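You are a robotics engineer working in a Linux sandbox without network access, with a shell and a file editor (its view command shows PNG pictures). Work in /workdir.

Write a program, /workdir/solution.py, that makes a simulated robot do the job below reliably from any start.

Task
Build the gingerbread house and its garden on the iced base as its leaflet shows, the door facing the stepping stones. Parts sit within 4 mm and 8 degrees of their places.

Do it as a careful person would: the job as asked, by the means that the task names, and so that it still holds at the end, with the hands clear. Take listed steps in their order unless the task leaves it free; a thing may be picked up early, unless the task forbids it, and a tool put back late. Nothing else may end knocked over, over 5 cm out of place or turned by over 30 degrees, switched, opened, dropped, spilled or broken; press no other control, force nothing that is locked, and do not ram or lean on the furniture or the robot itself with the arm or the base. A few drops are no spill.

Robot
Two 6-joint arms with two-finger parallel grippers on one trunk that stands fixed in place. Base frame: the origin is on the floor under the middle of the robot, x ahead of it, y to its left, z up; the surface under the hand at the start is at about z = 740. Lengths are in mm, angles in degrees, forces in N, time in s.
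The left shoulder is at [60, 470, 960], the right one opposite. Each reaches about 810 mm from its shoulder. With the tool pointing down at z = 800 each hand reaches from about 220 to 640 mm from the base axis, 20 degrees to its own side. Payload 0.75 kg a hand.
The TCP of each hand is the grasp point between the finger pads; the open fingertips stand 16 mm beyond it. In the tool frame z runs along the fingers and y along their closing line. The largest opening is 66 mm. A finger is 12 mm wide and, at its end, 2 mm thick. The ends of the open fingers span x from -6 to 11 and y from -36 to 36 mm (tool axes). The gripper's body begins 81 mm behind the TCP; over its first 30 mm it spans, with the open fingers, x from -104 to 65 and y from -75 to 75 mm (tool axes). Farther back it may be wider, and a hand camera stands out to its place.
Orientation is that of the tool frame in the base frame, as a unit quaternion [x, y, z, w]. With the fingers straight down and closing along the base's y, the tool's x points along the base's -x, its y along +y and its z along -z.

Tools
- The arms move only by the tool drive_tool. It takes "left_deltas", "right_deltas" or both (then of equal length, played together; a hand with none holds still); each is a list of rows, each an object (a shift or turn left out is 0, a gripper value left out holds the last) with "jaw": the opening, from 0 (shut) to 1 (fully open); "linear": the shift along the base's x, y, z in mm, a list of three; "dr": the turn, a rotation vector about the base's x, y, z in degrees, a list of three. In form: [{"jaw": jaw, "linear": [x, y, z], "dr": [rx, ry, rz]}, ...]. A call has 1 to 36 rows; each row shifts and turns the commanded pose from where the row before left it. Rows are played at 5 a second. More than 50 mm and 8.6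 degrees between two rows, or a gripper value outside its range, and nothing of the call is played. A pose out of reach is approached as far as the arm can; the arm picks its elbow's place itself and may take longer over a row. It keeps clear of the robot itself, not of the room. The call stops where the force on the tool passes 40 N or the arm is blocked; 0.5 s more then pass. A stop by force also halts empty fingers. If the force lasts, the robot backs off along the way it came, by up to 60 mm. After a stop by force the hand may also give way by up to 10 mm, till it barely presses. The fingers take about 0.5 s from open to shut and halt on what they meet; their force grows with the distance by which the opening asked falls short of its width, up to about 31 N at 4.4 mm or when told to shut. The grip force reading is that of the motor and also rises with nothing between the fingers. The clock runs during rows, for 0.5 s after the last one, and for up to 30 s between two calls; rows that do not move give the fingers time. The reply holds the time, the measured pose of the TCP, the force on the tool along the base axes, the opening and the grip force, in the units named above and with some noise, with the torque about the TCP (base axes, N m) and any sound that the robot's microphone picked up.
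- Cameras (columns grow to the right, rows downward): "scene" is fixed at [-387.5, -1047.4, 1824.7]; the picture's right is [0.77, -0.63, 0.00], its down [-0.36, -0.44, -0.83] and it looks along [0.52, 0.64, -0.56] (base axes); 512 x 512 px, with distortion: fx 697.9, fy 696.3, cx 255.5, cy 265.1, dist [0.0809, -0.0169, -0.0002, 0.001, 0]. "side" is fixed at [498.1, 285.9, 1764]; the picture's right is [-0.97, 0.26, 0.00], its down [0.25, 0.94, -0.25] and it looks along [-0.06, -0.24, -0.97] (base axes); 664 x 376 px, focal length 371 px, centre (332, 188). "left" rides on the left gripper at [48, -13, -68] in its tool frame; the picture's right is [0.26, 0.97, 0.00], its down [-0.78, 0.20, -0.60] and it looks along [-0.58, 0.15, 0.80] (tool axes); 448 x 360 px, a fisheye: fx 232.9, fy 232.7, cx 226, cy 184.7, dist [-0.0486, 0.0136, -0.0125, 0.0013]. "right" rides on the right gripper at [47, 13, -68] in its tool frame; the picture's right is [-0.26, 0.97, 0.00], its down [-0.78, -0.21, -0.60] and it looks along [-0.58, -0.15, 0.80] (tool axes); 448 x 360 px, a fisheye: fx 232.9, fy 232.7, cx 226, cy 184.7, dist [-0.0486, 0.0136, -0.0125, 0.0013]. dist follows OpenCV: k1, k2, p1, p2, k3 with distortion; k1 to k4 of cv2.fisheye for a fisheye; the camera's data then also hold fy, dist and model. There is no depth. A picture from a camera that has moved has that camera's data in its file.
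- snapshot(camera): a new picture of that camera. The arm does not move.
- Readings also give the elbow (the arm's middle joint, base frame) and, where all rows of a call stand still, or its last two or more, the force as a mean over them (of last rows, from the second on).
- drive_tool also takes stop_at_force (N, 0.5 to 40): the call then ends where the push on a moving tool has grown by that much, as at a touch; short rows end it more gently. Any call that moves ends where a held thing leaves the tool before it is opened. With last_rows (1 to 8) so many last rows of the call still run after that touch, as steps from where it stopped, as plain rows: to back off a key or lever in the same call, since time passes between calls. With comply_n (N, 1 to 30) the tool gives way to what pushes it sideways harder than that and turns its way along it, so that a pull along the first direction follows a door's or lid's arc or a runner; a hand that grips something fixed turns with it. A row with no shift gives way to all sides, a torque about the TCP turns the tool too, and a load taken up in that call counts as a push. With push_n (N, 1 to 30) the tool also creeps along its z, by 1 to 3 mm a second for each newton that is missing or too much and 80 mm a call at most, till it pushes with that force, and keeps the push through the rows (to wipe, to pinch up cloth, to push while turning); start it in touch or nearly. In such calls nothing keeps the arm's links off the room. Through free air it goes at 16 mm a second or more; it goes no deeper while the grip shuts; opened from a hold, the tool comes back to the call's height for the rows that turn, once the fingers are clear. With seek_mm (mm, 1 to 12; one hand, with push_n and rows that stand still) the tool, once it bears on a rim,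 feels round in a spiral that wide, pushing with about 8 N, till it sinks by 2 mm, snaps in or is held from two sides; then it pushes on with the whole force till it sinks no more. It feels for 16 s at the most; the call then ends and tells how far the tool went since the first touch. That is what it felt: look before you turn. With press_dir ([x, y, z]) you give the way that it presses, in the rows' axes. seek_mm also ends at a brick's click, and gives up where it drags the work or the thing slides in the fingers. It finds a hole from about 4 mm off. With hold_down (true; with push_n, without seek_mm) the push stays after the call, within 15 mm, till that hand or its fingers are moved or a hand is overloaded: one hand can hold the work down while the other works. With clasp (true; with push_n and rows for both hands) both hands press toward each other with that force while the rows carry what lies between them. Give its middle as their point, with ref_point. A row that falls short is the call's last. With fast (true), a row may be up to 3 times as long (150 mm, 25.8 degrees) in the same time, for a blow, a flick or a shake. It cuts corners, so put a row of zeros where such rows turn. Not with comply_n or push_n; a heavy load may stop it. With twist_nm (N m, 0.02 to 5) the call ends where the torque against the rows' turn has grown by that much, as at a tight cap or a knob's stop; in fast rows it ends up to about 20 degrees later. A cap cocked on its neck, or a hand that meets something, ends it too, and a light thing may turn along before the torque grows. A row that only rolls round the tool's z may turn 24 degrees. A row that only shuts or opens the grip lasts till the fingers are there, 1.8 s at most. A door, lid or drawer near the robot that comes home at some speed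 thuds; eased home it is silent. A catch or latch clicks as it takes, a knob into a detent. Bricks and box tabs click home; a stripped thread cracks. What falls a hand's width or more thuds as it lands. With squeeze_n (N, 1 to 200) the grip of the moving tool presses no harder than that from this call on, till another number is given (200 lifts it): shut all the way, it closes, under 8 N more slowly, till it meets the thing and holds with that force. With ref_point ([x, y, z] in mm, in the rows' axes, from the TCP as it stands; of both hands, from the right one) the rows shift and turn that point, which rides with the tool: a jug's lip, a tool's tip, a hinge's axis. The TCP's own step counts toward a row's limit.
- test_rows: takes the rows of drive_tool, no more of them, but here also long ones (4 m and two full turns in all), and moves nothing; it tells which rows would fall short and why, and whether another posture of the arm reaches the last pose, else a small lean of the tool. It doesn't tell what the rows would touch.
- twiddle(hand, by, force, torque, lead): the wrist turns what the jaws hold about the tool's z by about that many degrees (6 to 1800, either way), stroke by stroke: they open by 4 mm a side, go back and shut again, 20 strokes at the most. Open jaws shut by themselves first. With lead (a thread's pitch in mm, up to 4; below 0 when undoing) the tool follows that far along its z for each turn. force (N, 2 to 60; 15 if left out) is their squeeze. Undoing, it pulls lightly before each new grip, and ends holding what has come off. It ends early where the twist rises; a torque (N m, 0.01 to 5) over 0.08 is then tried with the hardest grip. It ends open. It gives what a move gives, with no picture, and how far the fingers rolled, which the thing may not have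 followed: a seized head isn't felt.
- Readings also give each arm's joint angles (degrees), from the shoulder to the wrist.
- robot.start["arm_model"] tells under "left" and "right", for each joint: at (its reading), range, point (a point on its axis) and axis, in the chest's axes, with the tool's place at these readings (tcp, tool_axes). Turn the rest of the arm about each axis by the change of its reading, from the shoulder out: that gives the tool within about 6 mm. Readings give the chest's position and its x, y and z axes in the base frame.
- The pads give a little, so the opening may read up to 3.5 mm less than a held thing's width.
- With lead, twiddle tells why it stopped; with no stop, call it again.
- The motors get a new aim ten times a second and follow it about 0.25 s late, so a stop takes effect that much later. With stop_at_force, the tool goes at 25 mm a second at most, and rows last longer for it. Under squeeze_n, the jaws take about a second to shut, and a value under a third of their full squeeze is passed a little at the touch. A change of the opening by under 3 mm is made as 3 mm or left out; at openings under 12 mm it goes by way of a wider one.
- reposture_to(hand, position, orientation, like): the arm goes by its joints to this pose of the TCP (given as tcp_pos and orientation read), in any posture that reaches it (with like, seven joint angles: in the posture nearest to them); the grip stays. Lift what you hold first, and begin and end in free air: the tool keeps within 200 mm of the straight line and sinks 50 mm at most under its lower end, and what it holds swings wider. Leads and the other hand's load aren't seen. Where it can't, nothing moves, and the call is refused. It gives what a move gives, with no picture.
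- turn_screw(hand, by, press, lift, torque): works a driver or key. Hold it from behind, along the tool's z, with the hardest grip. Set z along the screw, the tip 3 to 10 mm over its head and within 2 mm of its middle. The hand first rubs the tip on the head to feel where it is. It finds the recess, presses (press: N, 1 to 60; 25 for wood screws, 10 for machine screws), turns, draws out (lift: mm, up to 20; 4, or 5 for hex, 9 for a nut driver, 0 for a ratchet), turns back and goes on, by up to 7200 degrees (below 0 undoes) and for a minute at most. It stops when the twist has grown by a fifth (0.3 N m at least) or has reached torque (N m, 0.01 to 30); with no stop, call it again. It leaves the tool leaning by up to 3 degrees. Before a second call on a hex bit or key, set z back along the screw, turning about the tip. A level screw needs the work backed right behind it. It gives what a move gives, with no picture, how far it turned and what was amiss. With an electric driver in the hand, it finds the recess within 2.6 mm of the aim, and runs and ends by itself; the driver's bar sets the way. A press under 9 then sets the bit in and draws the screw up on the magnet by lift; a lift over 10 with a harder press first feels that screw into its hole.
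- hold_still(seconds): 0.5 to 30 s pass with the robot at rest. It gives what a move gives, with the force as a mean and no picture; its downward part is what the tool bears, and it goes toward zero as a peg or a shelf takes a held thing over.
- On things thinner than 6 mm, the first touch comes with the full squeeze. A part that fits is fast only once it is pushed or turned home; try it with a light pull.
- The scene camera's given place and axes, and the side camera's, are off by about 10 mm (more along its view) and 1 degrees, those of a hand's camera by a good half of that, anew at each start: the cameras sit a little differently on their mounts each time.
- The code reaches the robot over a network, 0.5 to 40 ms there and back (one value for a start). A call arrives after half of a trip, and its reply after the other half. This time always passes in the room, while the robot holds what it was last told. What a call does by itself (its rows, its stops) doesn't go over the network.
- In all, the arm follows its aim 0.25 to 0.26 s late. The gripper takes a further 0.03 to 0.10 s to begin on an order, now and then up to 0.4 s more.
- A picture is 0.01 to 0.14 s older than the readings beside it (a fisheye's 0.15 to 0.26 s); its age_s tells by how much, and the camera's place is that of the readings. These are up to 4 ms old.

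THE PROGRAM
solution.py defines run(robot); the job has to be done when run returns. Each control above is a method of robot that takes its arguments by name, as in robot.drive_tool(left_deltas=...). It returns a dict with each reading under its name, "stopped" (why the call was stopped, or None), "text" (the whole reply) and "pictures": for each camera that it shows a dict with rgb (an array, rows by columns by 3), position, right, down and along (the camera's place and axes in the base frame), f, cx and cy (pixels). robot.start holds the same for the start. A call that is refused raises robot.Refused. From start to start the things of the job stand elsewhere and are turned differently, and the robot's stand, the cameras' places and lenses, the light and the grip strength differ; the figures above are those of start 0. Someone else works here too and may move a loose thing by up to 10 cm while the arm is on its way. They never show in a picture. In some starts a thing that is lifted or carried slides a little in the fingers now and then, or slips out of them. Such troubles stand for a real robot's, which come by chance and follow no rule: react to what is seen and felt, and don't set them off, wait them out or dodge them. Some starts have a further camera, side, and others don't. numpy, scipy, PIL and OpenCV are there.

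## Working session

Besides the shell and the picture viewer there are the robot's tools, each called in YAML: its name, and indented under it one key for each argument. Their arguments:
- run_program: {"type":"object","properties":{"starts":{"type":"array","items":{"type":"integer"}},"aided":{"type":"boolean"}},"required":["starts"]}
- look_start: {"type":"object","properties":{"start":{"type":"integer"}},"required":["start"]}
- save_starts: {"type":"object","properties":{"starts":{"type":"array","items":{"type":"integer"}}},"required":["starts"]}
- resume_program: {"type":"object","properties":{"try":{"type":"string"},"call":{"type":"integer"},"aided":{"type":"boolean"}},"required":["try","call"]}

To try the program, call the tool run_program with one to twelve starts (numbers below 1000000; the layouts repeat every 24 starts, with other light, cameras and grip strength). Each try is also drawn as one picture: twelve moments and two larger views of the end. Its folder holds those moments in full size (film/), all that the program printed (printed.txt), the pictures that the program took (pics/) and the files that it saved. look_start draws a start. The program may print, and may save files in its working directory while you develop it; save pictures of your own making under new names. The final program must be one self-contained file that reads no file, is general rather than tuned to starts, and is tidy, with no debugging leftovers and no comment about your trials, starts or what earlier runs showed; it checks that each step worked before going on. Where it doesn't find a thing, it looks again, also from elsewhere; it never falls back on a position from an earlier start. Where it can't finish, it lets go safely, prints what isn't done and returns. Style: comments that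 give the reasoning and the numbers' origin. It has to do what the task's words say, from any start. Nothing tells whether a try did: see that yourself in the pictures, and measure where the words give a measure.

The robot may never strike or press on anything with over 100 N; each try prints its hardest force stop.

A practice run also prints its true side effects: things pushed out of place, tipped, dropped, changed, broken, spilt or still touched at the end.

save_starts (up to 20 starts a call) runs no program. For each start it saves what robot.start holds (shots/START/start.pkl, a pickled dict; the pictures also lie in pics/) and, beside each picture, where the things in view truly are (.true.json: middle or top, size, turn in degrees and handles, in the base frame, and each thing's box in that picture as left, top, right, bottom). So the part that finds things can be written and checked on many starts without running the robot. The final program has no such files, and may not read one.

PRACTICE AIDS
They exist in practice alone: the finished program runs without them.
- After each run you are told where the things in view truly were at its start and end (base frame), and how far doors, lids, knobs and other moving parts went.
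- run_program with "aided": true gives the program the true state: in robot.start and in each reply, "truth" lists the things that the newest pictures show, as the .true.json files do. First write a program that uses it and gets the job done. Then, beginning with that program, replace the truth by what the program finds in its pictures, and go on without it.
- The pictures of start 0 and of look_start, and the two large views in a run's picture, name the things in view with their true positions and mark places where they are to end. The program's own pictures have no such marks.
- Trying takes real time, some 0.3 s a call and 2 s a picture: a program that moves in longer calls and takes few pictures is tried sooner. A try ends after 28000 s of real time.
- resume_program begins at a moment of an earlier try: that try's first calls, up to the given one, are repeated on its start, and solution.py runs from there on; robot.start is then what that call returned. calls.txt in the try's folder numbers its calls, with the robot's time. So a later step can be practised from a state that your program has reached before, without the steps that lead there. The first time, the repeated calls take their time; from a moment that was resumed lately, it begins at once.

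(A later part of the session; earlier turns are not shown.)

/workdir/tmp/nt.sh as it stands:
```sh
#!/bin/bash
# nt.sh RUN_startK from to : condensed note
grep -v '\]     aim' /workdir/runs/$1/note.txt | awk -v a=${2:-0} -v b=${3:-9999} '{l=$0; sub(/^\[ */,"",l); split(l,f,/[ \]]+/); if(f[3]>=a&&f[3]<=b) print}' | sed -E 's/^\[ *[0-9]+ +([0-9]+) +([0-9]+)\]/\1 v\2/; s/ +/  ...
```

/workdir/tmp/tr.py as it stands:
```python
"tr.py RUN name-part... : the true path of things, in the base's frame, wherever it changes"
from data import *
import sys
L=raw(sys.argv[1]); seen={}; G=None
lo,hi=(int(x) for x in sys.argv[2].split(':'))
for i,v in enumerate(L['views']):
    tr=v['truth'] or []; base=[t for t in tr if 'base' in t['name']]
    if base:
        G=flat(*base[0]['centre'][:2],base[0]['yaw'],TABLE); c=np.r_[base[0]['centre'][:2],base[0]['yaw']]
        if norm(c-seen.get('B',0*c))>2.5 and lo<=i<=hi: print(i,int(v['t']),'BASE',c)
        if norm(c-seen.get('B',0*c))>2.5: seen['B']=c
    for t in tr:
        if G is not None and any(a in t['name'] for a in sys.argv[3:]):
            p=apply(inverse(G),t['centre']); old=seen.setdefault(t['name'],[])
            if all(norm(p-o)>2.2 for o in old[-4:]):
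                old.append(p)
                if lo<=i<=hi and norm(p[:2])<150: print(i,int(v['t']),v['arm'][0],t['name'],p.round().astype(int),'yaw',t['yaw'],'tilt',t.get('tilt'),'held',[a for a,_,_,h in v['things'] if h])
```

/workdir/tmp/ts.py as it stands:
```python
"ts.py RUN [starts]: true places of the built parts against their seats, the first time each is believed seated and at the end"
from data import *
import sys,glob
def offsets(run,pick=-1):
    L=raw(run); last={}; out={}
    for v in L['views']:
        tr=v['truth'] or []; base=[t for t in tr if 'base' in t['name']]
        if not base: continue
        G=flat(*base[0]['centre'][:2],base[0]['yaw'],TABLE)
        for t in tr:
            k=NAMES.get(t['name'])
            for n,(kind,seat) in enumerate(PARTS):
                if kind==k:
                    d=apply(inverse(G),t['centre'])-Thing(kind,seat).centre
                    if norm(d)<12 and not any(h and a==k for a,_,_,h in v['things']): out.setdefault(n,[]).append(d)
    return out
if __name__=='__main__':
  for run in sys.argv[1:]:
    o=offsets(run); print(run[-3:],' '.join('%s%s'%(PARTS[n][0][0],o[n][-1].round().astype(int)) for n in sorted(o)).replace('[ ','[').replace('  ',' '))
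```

```bash
cd /workdir/tmp && python3 ts.py $(for k in 134 135 136 137 138 139 140 141 142 143; do echo 036_start$k; done); python3 tr.py 036_start134 300:400 fence; W=150 bash nt.sh 036_start134 318 346; echo; python3 tr.py 036_start142 270:400 fence;  W=150 bash nt.sh 036_start142 280 308
```

```text
134 w[0 0 0] w[0 -1 0] w[1 0 0] d[1 0 0] r[1 -2 -2] r[2 -1 -2] f[0 -2 0] f[1 -1 0] p[1 0 0] p[2 -1 0] l[-3 1 0] l[-2 -1 0] f[-2 3 5] f[0 -1 0] f[-1 -1 0]
135 w[1 1 0] w[0 1 0] w[2 1 0] d[1 0 0] r[0 2 -2] r[1 -1 -2] f[0 0 0] f[-1 1 0] p[0 1 0] p[-2 1 0] l[0 -2 0] l[1 3 0] f[0 1 0] f[0 1 0] f[0 1 0]
136 w[1 0 0] w[1 1 0] w[2 1 0] d[1 1 0] r[1 0 -2] r[2 3 -2] f[0 2 0] f[1 0 0] p[-1 2 0] p[0 0 0] l[-1 -1 0] l[-1 0 0] f[1 0 0] f[1 1 0] f[2 2 0]
137 w[0 -1 0] w[1 -1 0] w[0 0 0] d[1 0 0] r[0 -1 -2] r[1 -2 -2] f[0 1 0] f[0 1 0] p[1 1 0] p[1 2 0] l[-1 -1 0] l[-1 -1 0] f[1 -1 0] f[1 0 0] f[0 0 0]
138 w[0 0 0] w[0 0 0] w[0 1 0] d[0 0 0] r[-1 -1 -2] r[1 0 -2] f[-1 0 0] f[0 1 0] p[-1 0 0] p[-1 2 0] l[-2 0 0] l[1 2 0] f[-1 0 0] f[0 0 0] f[0 0 0]
139 w[0 0 0] w[0 0 0] w[1 0 0] d[1 1 0] r[1 -1 -2] r[2 -1 -2] f[-1 0 0] f[-1 1 0] p[-1 1 0] p[-1 1 0] l[-3 1 0] l[2 0 0] f[-1 -1 0] f[0 0 0] f[1 1 0]
140 w[0 1 0] w[-1 1 0] w[0 1 0] d[1 1 0] r[0 0 -1] r[1 1 -1] f[0 -1 0] f[0 0 0] p[1 -1 0] p[1 -1 0] l[0 -2 0] l[0 0 0] f[0 1 0] f[-1 0 0]
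141 w[2 0 0] w[0 -1 0] w[2 0 0] d[1 -1 0] r[1 -2 -2] r[2 0 -2] f[0 -1 0] f[-1 1 0] p[-1 -2 0] p[-2 0 0] l[0 -1 0] l[-2 1 0] f[0 1 0] f[0 0 0] f[0 -1 0]
142 w[0 -1 0] w[0 0 0] w[0 0 0] d[0 0 0] r[-1 0 -2] r[1 0 -2] f[-1 0 0] f[0 1 0] p[0 0 0] p[0 1 0] s[0 1 0] l[-2 1 0] l[1 -2 0] f[2 0 4] f[1 1 0] f[0 1 0]
143 w[0 1 0] w[0 1 0] w[0 1 0] d[0 1 0] r[0 2 -2] r[1 1 -2] f[0 1 0] f[0 -1 0] p[0 1 0] p[0 -1 0] l[-2 -2 0] l[-2 0 0] f[1 0 0] f[0 0 0] f[0 0 0]
302 1886 l chocolate fence [-95 -82 187] yaw 85.0 tilt 2 held ['fence']
303 1896 l chocolate fence [-97 -81  49] yaw 85.0 tilt 3 held ['fence']
305 1905 l chocolate fence [-99 -79  40] yaw 86.0 tilt 7 held ['fence']
307 1911 l chocolate fence [-98 -80  55] yaw 86.0 tilt 7 held ['fence']
311 1925 l chocolate fence [-99 -80  53] yaw 85.0 tilt 7 held ['fence']
313 1933 l chocolate fence [-96 -82  37] yaw 85.0 tilt 8 held ['fence']
315 1940 l chocolate fence [-96 -81  35] yaw 85.0 tilt 2 held ['fence']
317 1946 l chocolate fence [-95 -82  48] yaw 85.0 tilt 2 held ['fence']
319 1955 l chocolate fence [-96 -82  40] yaw 84.0 tilt 9 held ['fence']
321 1961 l chocolate fence [-97 -82  37] yaw 84.0 tilt 1 held ['fence']
323 1968 l chocolate fence [-98 -82  52] yaw 84.0 tilt 1 held ['fence']
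325 1977 l chocolate fence [-101  -83   52] yaw 84.0 tilt 9 held ['fence']
327 1983 l chocolate fence [-100  -83   70] yaw 84.0 tilt 9 held ['fence']
329 1993 l chocolate fence [-104  -82  104] yaw 85.0 tilt 10 held ['fence']
331 2002 l chocolate fence [-106  -82  131] yaw 85.0 tilt 10 held ['fence']
333 2007 l chocolate fence [-109  -81  151] yaw 85.0 tilt 11 held ['fence']
335 2014 l chocolate fence [-98 -78  33] yaw 84.0 tilt 15 held []
343 2067 l chocolate fence [ 30 -82 189] yaw -94.0 tilt 0 held ['fence']
343 2067 l chocolate fence [-98 -78  33] yaw 84.0 tilt 15 held ['fence']
344 2077 l chocolate fence [ 30 -82  53] yaw -94.0 tilt 1 held ['fence']
346 2085 l chocolate fence [ 30 -82  36] yaw -95.0 tilt 8 held ['fence']
348 2091 l chocolate fence [ 29 -82  48] yaw -95.0 tilt 8 held ['fence']
348 2091 l chocolate fence [-98 -78  33] yaw 84.0 tilt 15 held ['fence']
350 2100 l chocolate fence [ 32 -82  38] yaw -96.0 tilt 7 held ['fence']
352 2107 l chocolate fence [ 30 -82  31] yaw -95.0 tilt 3 held ['fence']
354 2111 l chocolate fence [ 30 -81  29] yaw -95.0 tilt 2 held ['fence']
354 2111 l chocolate fence [-97 -78  32] yaw 84.0 tilt 15 held ['fence']
361 2155 l chocolate fence [ 90 -82 189] yaw 85.0 tilt 1 held ['fence']
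361 2155 l chocolate fence [ 30 -82  28] yaw -95.0 tilt 0 held ['fence']
361 2155 l chocolate fence [-97 -78  33] yaw 84.0 tilt 15 held ['fence']
362 2164 l chocolate fence [ 91 -83  50] yaw 86.0 tilt 0 held ['fence']
364 2172 l chocolate fence [ 90 -83  37] yaw 86.0 tilt 9 held ['fence']
366 2178 l chocolate fence [ 91 -83  35] yaw 86.0 tilt 0 held ['fence']
366 2178 l chocolate fence [ 30 -82  28] yaw -95.0 tilt 0 held ['fence']
366 2178 l chocolate fence [-97 -78  33] yaw 84.0 tilt 15 held ['fence']
368 2182 l chocolate fence [ 91 -82  28] yaw 86.0 tilt 0 held ['fence']
1947 v319 gauge v2 try0 m0.45 n98 [-2.4 -0.6 3 3.2 -1.1 -0.2] 
1947 v319 lower fence left tilt 1 slack 24
1956 v321 gauge v2 try0 m0.40 n82 [-4 -2.2 2.6 0.6 -1.8 -1.2] AT [-0.7 1.1 8.2 2.5 8 -0.4]
1963 v323 gauge v2 try1 m0.49 n96 [2.1 0.3 -2 -0.1 4.5 -0.1] AT [-0.8 1.4 8.7 1 4.5 -0.6]
1969 v325 gauge v2 try0 m0.43 n107 [1.1 1.6 1.5 -2.1 -2.6 0.2] 
1969 v325 lower fence left tilt 1 slack 27
1978 v327 gauge v2 UNSEEN try0 m0.34 n90 [-2.7 -1.4 4.6 1.5 1.6 -1.5] AT [-1.9 1.1 8.8 -0 9.2 0.1]
1984 v329 gauge v2 try3 m0.51 n34 [-8.7 -2.7 51.9 0.2 -1.5 0] 
1984 v329 lower fence left tilt 10 slack 29
1994 v331 gauge v2 try2 m0.79 n38 [6.1 -0.8 29.7 0.9 -8.5 0.2] AT [-0.1 -0.2 -23.4 -0.6 0.5 0.1]
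2003 v333 gauge v2 try1 m0.80 n41 [0.4 -0.8 25.8 1.4 -1.3 0.2] AT [0.6 -0.1 -22.6 -0.3 -1.6 -0]
2008 v335 gauge v2 try1 m0.76 n41 [-0.7 -0.6 20.4 1.3 -1.7 -0.1] AT [0.6 0.1 -23 0.1 -1.6 -0.1]
2030 v340 verify SEATED fence [255 137 768]m0.57 n102 [1 0.3 -0.2 7.1 -0 1.1]
2035 v341 inspect fence [375 300 763]m0.41 n78 [-2.4 -0.7 -0.1 1.2 -0.1 -0]
2045 v342 pregrasp m0.41 n46 [0.6 -0 0.1 -2.4 0.1 -0.7]
2054 v342 closed 5.1/6 force 24.2 [0.8 -0.6 -0.4 -0 0.1 -0.3]
2057 v343 gauge v1 try0 m0.62 n39 [-0.9 0 0.8 0.3 0.5 0.7] 
2057 v343 pick True fence [376 299 787] left tilt 1 gap 5.1 slack 35
2067 v344 gauge v1 try0 m0.74 n40 [-0.4 0.2 0.6 0.2 0.4 0.7] 
2079 v346 gauge v2 try0 m0.59 n107 [0.7 -0.6 -1 2.3 0.9 0.6] 
2079 v346 lower fence left tilt 1 slack 31

291 1758 l chocolate fence [-92 -81 192] yaw 91.0 tilt 6 held ['fence']
292 1776 l chocolate fence [-95 -82  48] yaw 91.0 tilt 2 held ['fence']
294 1785 l chocolate fence [-98 -81  46] yaw 91.0 tilt 9 held ['fence']
296 1792 l chocolate fence [-99 -80  43] yaw 92.0 tilt 3 held ['fence']
298 1797 l chocolate fence [-98 -80  37] yaw 92.0 tilt 3 held ['fence']
300 1805 l chocolate fence [-94 -81  32] yaw 90.0 tilt 11 held []
305 1848 l chocolate fence [ 28 -81 190] yaw -89.0 tilt 2 held ['fence']
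306 1858 l chocolate fence [ 30 -81  51] yaw -90.0 tilt 1 held ['fence']
306 1858 l chocolate fence [-94 -81  32] yaw 90.0 tilt 11 held ['fence']
308 1866 l chocolate fence [ 30 -81  37] yaw -90.0 tilt 9 held ['fence']
310 1872 l chocolate fence [ 30 -80  31] yaw -89.0 tilt 3 held ['fence']
312 1876 l chocolate fence [ 31 -80  28] yaw -90.0 tilt 1 held ['fence']
312 1876 l chocolate fence [-95 -81  32] yaw 89.0 tilt 11 held ['fence']
319 1916 l chocolate fence [ 91 -81 189] yaw -89.0 tilt 2 held ['fence']
320 1931 l chocolate fence [ 94 -80  51] yaw -90.0 tilt 0 held ['fence']
320 1931 l chocolate fence [ 31 -80  28] yaw -90.0 tilt 0 held ['fence']
320 1931 l chocolate fence [-95 -81  32] yaw 89.0 tilt 11 held ['fence']
322 1939 l chocolate fence [ 91 -80  36] yaw -90.0 tilt 10 held ['fence']
324 1945 l chocolate fence [ 91 -81  34] yaw -90.0 tilt 1 held ['fence']
326 1949 l chocolate fence [ 92 -80  28] yaw -90.0 tilt 0 held ['fence']
326 1949 l chocolate fence [ 31 -80  28] yaw -90.0 tilt 0 held ['fence']
326 1949 l chocolate fence [-93 -81  32] yaw 89.0 tilt 11 held ['fence']
1694 v280 gauge v1 try0 m0.84 n24 [0 0.1 -0.2 0.8 0.7 -0.4] 
1705 v282 gauge v2 try0 m0.75 n49 [-0.4 -0.4 1.4 -2.7 -3.2 0.1] 
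1705 v282 lower cap right tilt 6 slack 21
1712 v284 gauge v2 try0 m0.67 n42 [0.2 -0 0.1 -2 -3.7 0.1] AT [-0.3 -0.8 2.4 2.6 -3 0.3]
1716 v286 gauge v2 try0 m0.71 n42 [0.2 -0.1 -0.1 -1.6 -1.2 -0.3] AT [1.2 0.7 1.6 1.7 -1 0.2]
1722 v288 verify SEATED cap [295 43 788]m0.76 n55 [0.5 0 0.1 0.2 -0.2 -0.1]
1730 v289 inspect fence [388 309 764]m0.72 n78 [0.6 1.7 0.6 -2.5 0.2 0.9]
1736 v290 pregrasp m0.47 n42 [3.7 -0.7 0.4 0.4 0.1 0.3]
1745 v290 closed 5.2/6 force 27.4 [0.3 -1.1 0.2 0.2 0.1 0.4]
1748 v291 gauge v1 try0 m0.57 n47 [-5.5 0.5 2.6 -0.8 -4.8 1.4] 
1748 v291 pick True fence [390 308 783] left tilt 7 gap 5.0 slack 28
1758 v292 gauge v1 try1 m0.73 n48 [0.3 0.4 -3.1 -2 5.3 0.7] 
1778 v294 sight_base m0.83 n171 [0.5 0.1 0.2] | m0.66 n32 [0.6 -0.1 0.1] | m0.90 n142 [-0 -0.1 0.7]
1778 v294 gauge v2 try1 m0.45 n88 [-9.1 1.1 6.7 -0.6 -6.6 -0.1] 
1778 v294 lower fence left tilt 2 slack 20
1787 v296 sight_base m0.84 n149 [-0.2 0.3 0.2] | m0.54 n20 [0.6 -0.1 0.1] | m0.88 n135 [0.1 -0.1 0.6]
1787 v296 gauge v2 try0 m0.44 n91 [0.5 0.2 0.1 -1.2 -2.3 1.1] AT [1.4 -0.4 7.7 -0.1 -6.9 -0.9]
1793 v298 gauge v2 try0 m0.45 n75 [1.3 -0 -0.5 -1.8 -1.6 1.1] AT [-2.5 0.8 4.7 -0.5 1.7 0.2]
1798 v300 gauge v2 try0 m0.42 n68 [-0.7 0.2 0.3 -0.7 -2.1 0.5] AT [-2.9 0.9 -1.5 1 2.3 0.7]
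1806 v302 verify SEATED fence [260 181 768]m0.63 n102 [1.7 0.6 0.4 0.3 0.2 -0.3]
1812 v303 inspect fence [381 375 764]m0.80 n78 [0.7 0.6 -0.2 -0.5 -0.2 1.4]
1821 v304 pregrasp m0.57 n45 [-0.4 -1.4 -0 0.2 -0.2 0.7]
1831 v304 closed 5.2/6 force 25.3 [-0.2 -0.4 1.1 0.1 0 0]
1834 v305 gauge v1 try0 m0.71 n38 [-1.4 0.4 -0.1 -0.7 -1.1 0.6] 
1834 v305 pick True fence [382 373 787] left tilt 2 gap 5.2 slack 31
1848 v306 gauge v1 try0 m0.70 n39 [0.6 0.2 -0.7 0 1.1 0.3] 
1859 v308 gauge v2 try0 m0.69 n100 [0.2 0.1 -1.7 -0.6 0.1 0.1] 
1859 v308 lower fence left tilt 0 slack 36
```

```bash
cd /workdir && cat src/c_shapes.py; cat tmp/sv.py
```

```text
# ---------------------------------------------------------------------------------------------
# The kit's shapes, measured on close-up pictures of its parts
# ---------------------------------------------------------------------------------------------

class Solid:
    """An outline in x and z, either `thick` along y or else spun about z; its origin is `at`."""
    CELL, RIM = 0.5, 60.0   # the distance map's cell size and how far it extends past the outline

    def __init__(self, half, thick=None, at=(0, 0, 0)):
        half = np.array(half, float)
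        self.half, self.thick, self.at = half, thick, np.array(at, float)
        self.outline = np.vstack([half, [p * [-1, 1] for p in half[::-1] if p[0] > 0]])
        self.low, high = self.outline.min(0) - self.RIM, self.outline.max(0) + self.RIM
        inside = np.zeros(np.ceil((high - self.low) / self.CELL).astype(int)[::-1], np.uint8)
        corners = np.round((self.outline - self.low) / self.CELL * 16).astype(np.int32)
        cv2.fillPoly(inside, [corners], 1, shift=4)
        outward, inward = (cv2.distanceTransform(m, cv2.DIST_L2, 5) for m in (1 - inside, inside))
        self.map = (outward - np.maximum(inward - 1, 0)) * self.CELL
        width, bottom, top = half[:, 0].max(), half[:, 1].min(), half[:, 1].max()
        self.centre = self.at + (bottom + top) / 2 * Z
        self.size = np.array([width, thick / 2 if thick else width, (top - bottom) / 2])

    def planar(self, x, z):
        """Distance from the outline, negative inside; never more than about RIM."""
        rows, columns = self.map.shape
        i = np.clip((z - self.low[1]) / self.CELL + 0.5, 0, rows - 1).astype(np.intp)
        j = np.clip((x - self.low[0]) / self.CELL + 0.5, 0, columns - 1).astype(np.intp)
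        return self.map[i, j]

    def distance(self, p):
        p = p - self.at
        if self.thick is None:
            return self.planar(np.hypot(p[..., 0], p[..., 1]), p[..., 2])
        a, b = self.planar(p[..., 0], p[..., 2]), np.abs(p[..., 1]) - self.thick / 2
        return np.hypot(np.maximum(a, 0), np.maximum(b, 0)) + np.minimum(np.maximum(a, b), 0)


def box(x, y, z, at=(0, 0, 0)):
    return Solid([(x / 2, 0), (x / 2, z)], y, at)


# Each kind is a list of solids in one frame: z up, the origin in the middle of its underside
# (a lollipop's in its ball, the candy stick's halfway along).
BALL = 52.0   # from the middle of a lollipop's ball to the end of its stick
BALL_RADIUS, STICK_RADIUS = 11.25, 2.3
KNOB = -6 * X
SOLIDS = {
    'wall': [Solid([(54, 0), (54, 60), (45.6, 60), (44.1, 57), (44.1, 32), (35.9, 32), (35.9, 57),
                    (34.4, 60)], 7)],
    'window gable': [Solid([(36.4, 0), (37.9, 3), (37.9, 23.3), (46.1, 23.3), (46.1, 3), (47.6, 0),
                            (55.5, 0), (55.5, 20), (59.5, 34), (66.7, 42), (62.8, 45.8),
                            (56, 42.6), (0, 90)], 7)],
    'footed tree': [Solid([(15, 0), (15, 9), (26, 9), (15.5, 31), (20.3, 31), (11, 49.5),
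                           (15, 49.5), (7.2, 67), (5.1, 67), (3.6, 64), (3.6, 38)], 6)],
    'pointed tree': [Solid([(3.6, 29.5), (3.6, 3), (5.1, 0), (26, 0), (15.5, 22), (20.3, 22),
                            (11, 40.5), (15, 40.5), (0, 74)], 6)],
    'fence': [Solid([(25, 0), (25, 32), (19.35, 38), (13.7, 32), (13.7, 21), (5.65, 21),
                     (5.65, 32), (0, 38)], 6)],
    # A roof's plate, the pad under it that fits between the gables, and the meringue on top.
    'roof': [box(73, 120, 6.7, 1.8 * Z), box(50, 69, 1.8),
             Solid([(9.4, 8), (9.6, 20), (6.6, 25.3), (0, 31)], at=KNOB)],
    'candy stick': [Solid([(4.5, -55), (4.5, 55)])],
    'lollipop': [Solid([(1.2, -BALL), (STICK_RADIUS, 1.5 - BALL)] + [
        (BALL_RADIUS * np.sin(a), -BALL_RADIUS * np.cos(a)) for a in np.linspace(0.2, np.pi, 16)])],
    'stem': [Solid([(2.6, 0), (4, 2), (4, 14), (9, 14), (9.3, 19), (6.5, 36), (4, 36), (4, 42),
                    (2.4, 44)])],
    'cap': [Solid([(13.4, 0), (14.8, 2.8), (13.9, 8), (9.3, 15.3)])],
    'base': [box(268, 200, 2), box(256, 188, 18)],
    'rack': [box(277, 198, 16)],
    'block': [box(80, 190, 20)],
    'leaflet': [Solid([(125, 0), (0, 270)], 420)],   # an A3 card that leans back on its stand
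}
SOLIDS['door gable'] = [Solid([(0, 39), (6.3, 37.3), (10.8, 32.8), (12.5, 26.5), (12.5, 0)]
                              + [tuple(p) for p in SOLIDS['window gable'][0].half], 7)]
PLATES = ('wall', 'window gable', 'door gable', 'footed tree', 'pointed tree', 'fence')
HOLDERS = ('base', 'rack', 'block')

# The base: x toward the trees, -y toward the fences. Its slots (x, y, size in x and y) and holes
# (x, y, radius) leave a part some 0.6 mm of play to each side.
BASE_TOP, SLOT_DEPTH, HOLE_DEPTH = 18.0, 9.0, 14.0
SLOTS = [(-77, 28, 8.2, 109.3), (7, 28, 8.2, 109.3), (90, 57, 31.3, 7.2), (90, -18, 31.3, 7.2),
         (-95, -81, 51.3, 7.2), (30, -81, 51.3, 7.2), (92, -81, 51.3, 7.2)]
HOLES = [(-85, -52, 2.8), (2, -52, 2.8), (43, -47, 4.4)]
STONES = [(-35, -30, 6.1), (-39, -46, 6.1), (-32, -62, 6.1), (-35, -80, 6.1)]
SUNK, PLANTED = BASE_TOP - SLOT_DEPTH, BASE_TOP - HOLE_DEPTH
PITCH = 40.2   # of the gables' slopes
# A roof lies on the slopes with its eave in the gables' hooks, scallops hanging down.
ROOF_SEAT = shift(56, 0, BASE_TOP + 42.6) @ turn(1, PITCH) @ shift(-35.7, 0, -1.8)

# The leaflet, picture by picture: what goes where on the base. The order within a picture is free.
LEAFLET = [
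    [('wall', flat(x, 28, 90, SUNK)) for x in (-77, 7)],
    [('window gable', flat(-35, 68, 0, BASE_TOP)), ('door gable', flat(-35, -12, 0, BASE_TOP))],
    [('roof', flat(-35, 28, yaw, 0) @ ROOF_SEAT) for yaw in (0, 180)],
    [('candy stick', shift(-35, 28, BASE_TOP + 100) @ turn(0, 90))],
    [('footed tree', flat(90, y, 0, SUNK)) for y in (57, -18)],
    [('pointed tree', flat(90, y, 90, BASE_TOP)) for y in (57, -18)],
    [('stem', shift(43, -47, PLANTED))]
    + [('lollipop', shift(x, -52, PLANTED + BALL)) for x in (-85, 2)],
    [('cap', shift(43, -47, PLANTED + 36))],
    [('fence', flat(x, -81, 0, SUNK)) for x in (-95, 30, 92)],
]
PARTS = sum(LEAFLET, [])
# No finger fits into the groove between the roofs, so the candy stick's seat is where it is let go.
FALL = {'candy stick': 4.8}   # from there to where it comes to rest

# The ways in which a loose part lies on a level top, as its pose over that top; steadiest first.
RESTS = {kind: [shift(z=SOLIDS[kind][0].thick / 2) @ turn(0, 90)] for kind in PLATES}
RESTS.update({'roof': [shift()], 'candy stick': [shift(z=4.5) @ turn(0, 90)],
              'lollipop': [shift(z=BALL_RADIUS) @ turn(0, 79.8)],
              'stem': [shift(z=9.2) @ turn(0, 99.4) @ shift(z=-19), shift()],
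              'cap': [shift(), shift(z=15.3) @ turn(0, 180)]})


class Thing:
    """Something on the table or in a hand."""

    def __init__(self, kind, pose):
        self.kind, self.pose = kind, pose
        self.seat = None   # once built in: its pose on the base
        self.lost = False   # it is not at its pose any more
        solids = SOLIDS[kind]
        low = np.min([solid.centre - solid.size for solid in solids], axis=0)
        high = np.max([solid.centre + solid.size for solid in solids], axis=0)
        self.middle, self.size = (low + high) / 2, (high - low) / 2

    @property
    def centre(self):
        return apply(self.pose, self.middle)

    def distance(self, points, within=55.0):
        """From the surface, negative inside; past `within` the bounding box stands in for it."""
        local = (points - self.pose[:3, 3]) @ self.pose[:3, :3]
        out = norm(np.maximum(np.abs(local - self.middle) - self.size, 0))
        near = out < within
        out[near] = np.min([solid.distance(local[near]) for solid in SOLIDS[self.kind]], axis=0)
        return out


# ---------------------------------------------------------------------------------------------
# The hand as a cloud of balls (x, y, z, radius in the tool frame)
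# ---------------------------------------------------------------------------------------------

TIP_X, TIP_Z, TIP_HALF = 3.3, 15.5, 5.4   # middle and half width of a fingertip's edge


def finger_balls():
    """A finger is a wedge that widens by 0.3 and thickens by 0.36 mm for each mm from its tip."""
    balls = []
    for depth in (1, 3, 6, 10, 14, 19, 25, 32, 40, 50, 60, 72, 85):
        grown = min(depth, 68)
        radius, half = 1 + 0.14 * grown, TIP_HALF + 0.3 * grown
        for x in np.linspace(radius - half, half - radius, 4):
            balls.append((TIP_X - 0.03 * grown + x, 0.08 * grown + radius, TIP_Z - depth, radius))
    return np.array(balls)


FINGER = finger_balls()
BODY = np.array([(0, y, -97, 21) for y in span(-57, 57, 19)]                     # rail
                + [(0, 0, z, 34) for z in (-125, -160, -195)]                    # motor, wrist
                + [(-45, 0, -122, 20), (-80, -6, -116, 26), (-80, 6, -116, 26)]  # housing
                + [(50, y, -73, 14) for y in (-13, 13)] + [(35, 0, -95, 16)])    # camera


HAND_BALLS = np.vstack([FINGER, FINGER * [1, -1, 1, 1], BODY])
OPEN = 66.0   # the largest opening


def hand_balls(gap):
    """The balls at one opening, or at each of many."""
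    sides = np.repeat([0.5, -0.5, 0], [len(FINGER), len(FINGER), len(BODY)])
    return HAND_BALLS + np.multiply.outer(gap, np.outer(sides, [0, 1, 0, 0]))


def carried(pose, balls):
    points = apply(pose, balls[..., :3])
    return np.concatenate([points, np.broadcast_to(balls[..., 3:], points.shape[:-1] + (1,))], -1)


def part_balls(solid):
    """Balls along a solid's rim, or along its axis if it is round."""
    if solid.thick is None:
        heights = np.linspace(solid.half[0, 1], solid.half[-1, 1], 14)[1:-1]
        return np.c_[0 * heights, 0 * heights, heights, np.interp(heights, *solid.half.T[::-1])]
    points, normals = along(np.vstack([solid.outline, solid.outline[:1]]), 14)
    radius = min(solid.size)
    if solid.size[2] == radius:   # a slab that lies flat
        x, y = grid(*(np.linspace(radius - s, s - radius, 6) for s in solid.size[:2]))
        return np.c_[x, y, 0 * x + radius, 0 * x + radius]
    return np.insert(points - radius * normals, [1, 2], [0, radius], axis=1)


def along(corners, step):
    """Points along an open, anticlockwise 2D polyline, each with its outward normal."""
    points, normals = [], []
    for a, b in zip(corners[:-1], corners[1:]):
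        count = max(1, round(norm(b - a) / step))
        points += [a + (b - a) * (k + 0.5) / count for k in range(count)]
        normals += [unit(b - a)[::-1] * [1, -1]] * count
    return np.array(points), np.array(normals)


FOREARM_BALLS = np.array([(0, 0, z, 38.0) for z in span(0, 300, 37.5)])
PART_BALLS = {kind: np.vstack([part_balls(solid) + [*solid.at, 0] for solid in solids])
              for kind, solids in SOLIDS.items()}
"sv.py RUN_startK i j k ... : views with the believed things drawn in"
from data import *
import sys
def overlay(v,k=2,kinds=None,things=None):
    im=cv2.resize(bgr(v),None,fx=k,fy=k,interpolation=cv2.INTER_CUBIC)
    T=things or [Thing(a,p) for a,p,_,_ in v.d['things']]
    for t in T:
        if t.kind=='leaflet' or (kinds and t.kind not in kinds): continue
        for c in EDGES[t.kind]:
            tr=Trace(v,c,EDGES[t.kind][c],t,t.pose,[o for o in T if o is not t])
            for p in tr.pixels: cv2.circle(im,(int((p[0]+.5)*k*16-8),int((p[1]+.5)*k*16-8)),16,(255,0,0) if t.kind in HOLDERS else (0,255,0),-1,cv2.LINE_AA,4)
    return im
def crop(v,im,P,k,r):
    p=(v.project(np.array([P],float))[0]+.5)*k; return cv2.getRectSubPix(im,(2*r,2*r),(float(p[0]),float(p[1])))
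def sheet(ims,cols,path='/workdir/tmp/a.png'):
    while len(ims)%cols: ims.append(ims[0]*0)
    cv2.imwrite(path,np.vstack([np.hstack(ims[i:i+cols]) for i in range(0,len(ims),cols)]))
if __name__=='__main__':
    V,L=load(sys.argv[1]); a=sys.argv[2:]; z=0
    if a[0].startswith('z'): z=float(a.pop(0)[1:])
    ims=[]
    for i in map(int,a):
        v=V[i]
        if z:
            im=overlay(v,z); held=[Thing(a,p) for a,p,_,h in v.d['things'] if h]
            P=held[0].centre if held else apply(v.pose@inverse(v.d['mount']),[0,0,45])
            im=crop(v,im,P,z,240)
        else: im=overlay(v,1.5)
        ims.append(label(im,'%d %s'%(i,v.d['arm'])))
    sheet(ims,min(len(ims),3 if z else 2))
```

```bash
cd /workdir/tmp && python3 sv.py 036_start134 z3 302 303 304 305 306 307 308 309 310 && cp a.png b.png && python3 sv.py 036_start134 z3 323 324 325 326 327 328 329 330 336; W=150 bash nt.sh 036_start134 296 320
```

```text
1839 v297 gauge v2 try0 m0.72 n37 [0.2 0.1 -0.6 -1.3 -1.6 0.2] AT [-0.4 1.8 -0.1 2.1 0.7 -0.1]
1846 v299 verify SEATED cap [280 -4 788]m0.88 n59 [-0.1 0.7 0.8 -0.3 0.1 0.1]
1860 v300 inspect fence [391 235 764]m0.40 n76 [-1.6 -0.6 0.1 1.6 -0.2 -0.3]
1866 v301 pregrasp m0.27 n49 [-3.9 0.2 0 -1.5 -0.1 -0.6]
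1875 v301 closed 4.8/6 force 24.0 [-0.1 -0.4 0.7 -0 0.2 0.1]
1878 v302 gauge v1 try0 m0.66 n52 [0.8 -0.5 -1.9 0.9 2 0.1] 
1878 v302 pick True fence [390 236 789] left tilt 3 gap 4.8 slack 40
1886 v303 gauge v1 UNSEEN try1 m0.43 n52 [-0.1 0.8 -0.4 -2.8 -3.8 0.5] 
1897 v305 gauge v2 try0 m0.48 n105 [2.3 1.4 2.8 -2.2 -0 0.5] 
1897 v305 lower fence left tilt 2 slack 24
1906 v307 sight_base m0.78 n179 [-0.2 0.2 0] | m0.35 n23 [-0.9 0.6 0.2] | m0.87 n158 [0.1 -0.1 0.5]
1906 v307 gauge v2 UNSEEN try0 m0.36 n100 [-0.1 1.9 1.2 -2.8 -0 0.2] AT [-2 -0.3 10.4 0.1 9.3 0.2]
1912 v309 sight_base m0.82 n184 [0.2 0.3 0] | m0.65 n24 [-0.7 0.2 0] | m0.87 n163 [0.1 -0.2 0.5]
1912 v309 gauge v2 UNSEEN try0 m0.38 n101 [-2.3 0.1 -1.9 -0.4 -1.7 0.5] 
1912 v309 lower fence left tilt 8 slack 27
1920 v311 sight_base m0.79 n173 [0.1 -0.2 -0.1] | m0.46 n23 [-0.7 0.2 0.3] | m0.87 n157 [0 -0.3 0.4]
1920 v311 gauge v2 try1 m0.45 n96 [-1.9 0.9 0.3 -3.2 1.6 -0] AT [0.9 0.5 11.4 1.2 8.7 0.6]
1926 v313 sight_base m0.77 n192 [-0 0.1 -0.1] | m0.59 n25 [-0.8 0.3 0.2] | m0.85 n167 [0 -0.2 0.4]
1926 v313 gauge v2 UNSEEN try0 m0.37 n101 [-0.6 0.4 0.3 -0.4 -2.4 0.6] 
1926 v313 lower fence left tilt 8 slack 26
1934 v315 gauge v2 try0 m0.47 n75 [-1.9 -0.3 2.5 0.4 0.6 0.2] AT [-1.2 -0.9 6.3 -3.8 9.3 -0.3]
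1941 v317 gauge v2 try3 m0.62 n81 [-0.2 -0.1 0.5 1.3 1.2 0.3] AT [-0.4 -0.6 7.7 -1 -0.2 0]
1947 v319 gauge v2 try0 m0.45 n98 [-2.4 -0.6 3 3.2 -1.1 -0.2] 
1947 v319 lower fence left tilt 1 slack 24
```

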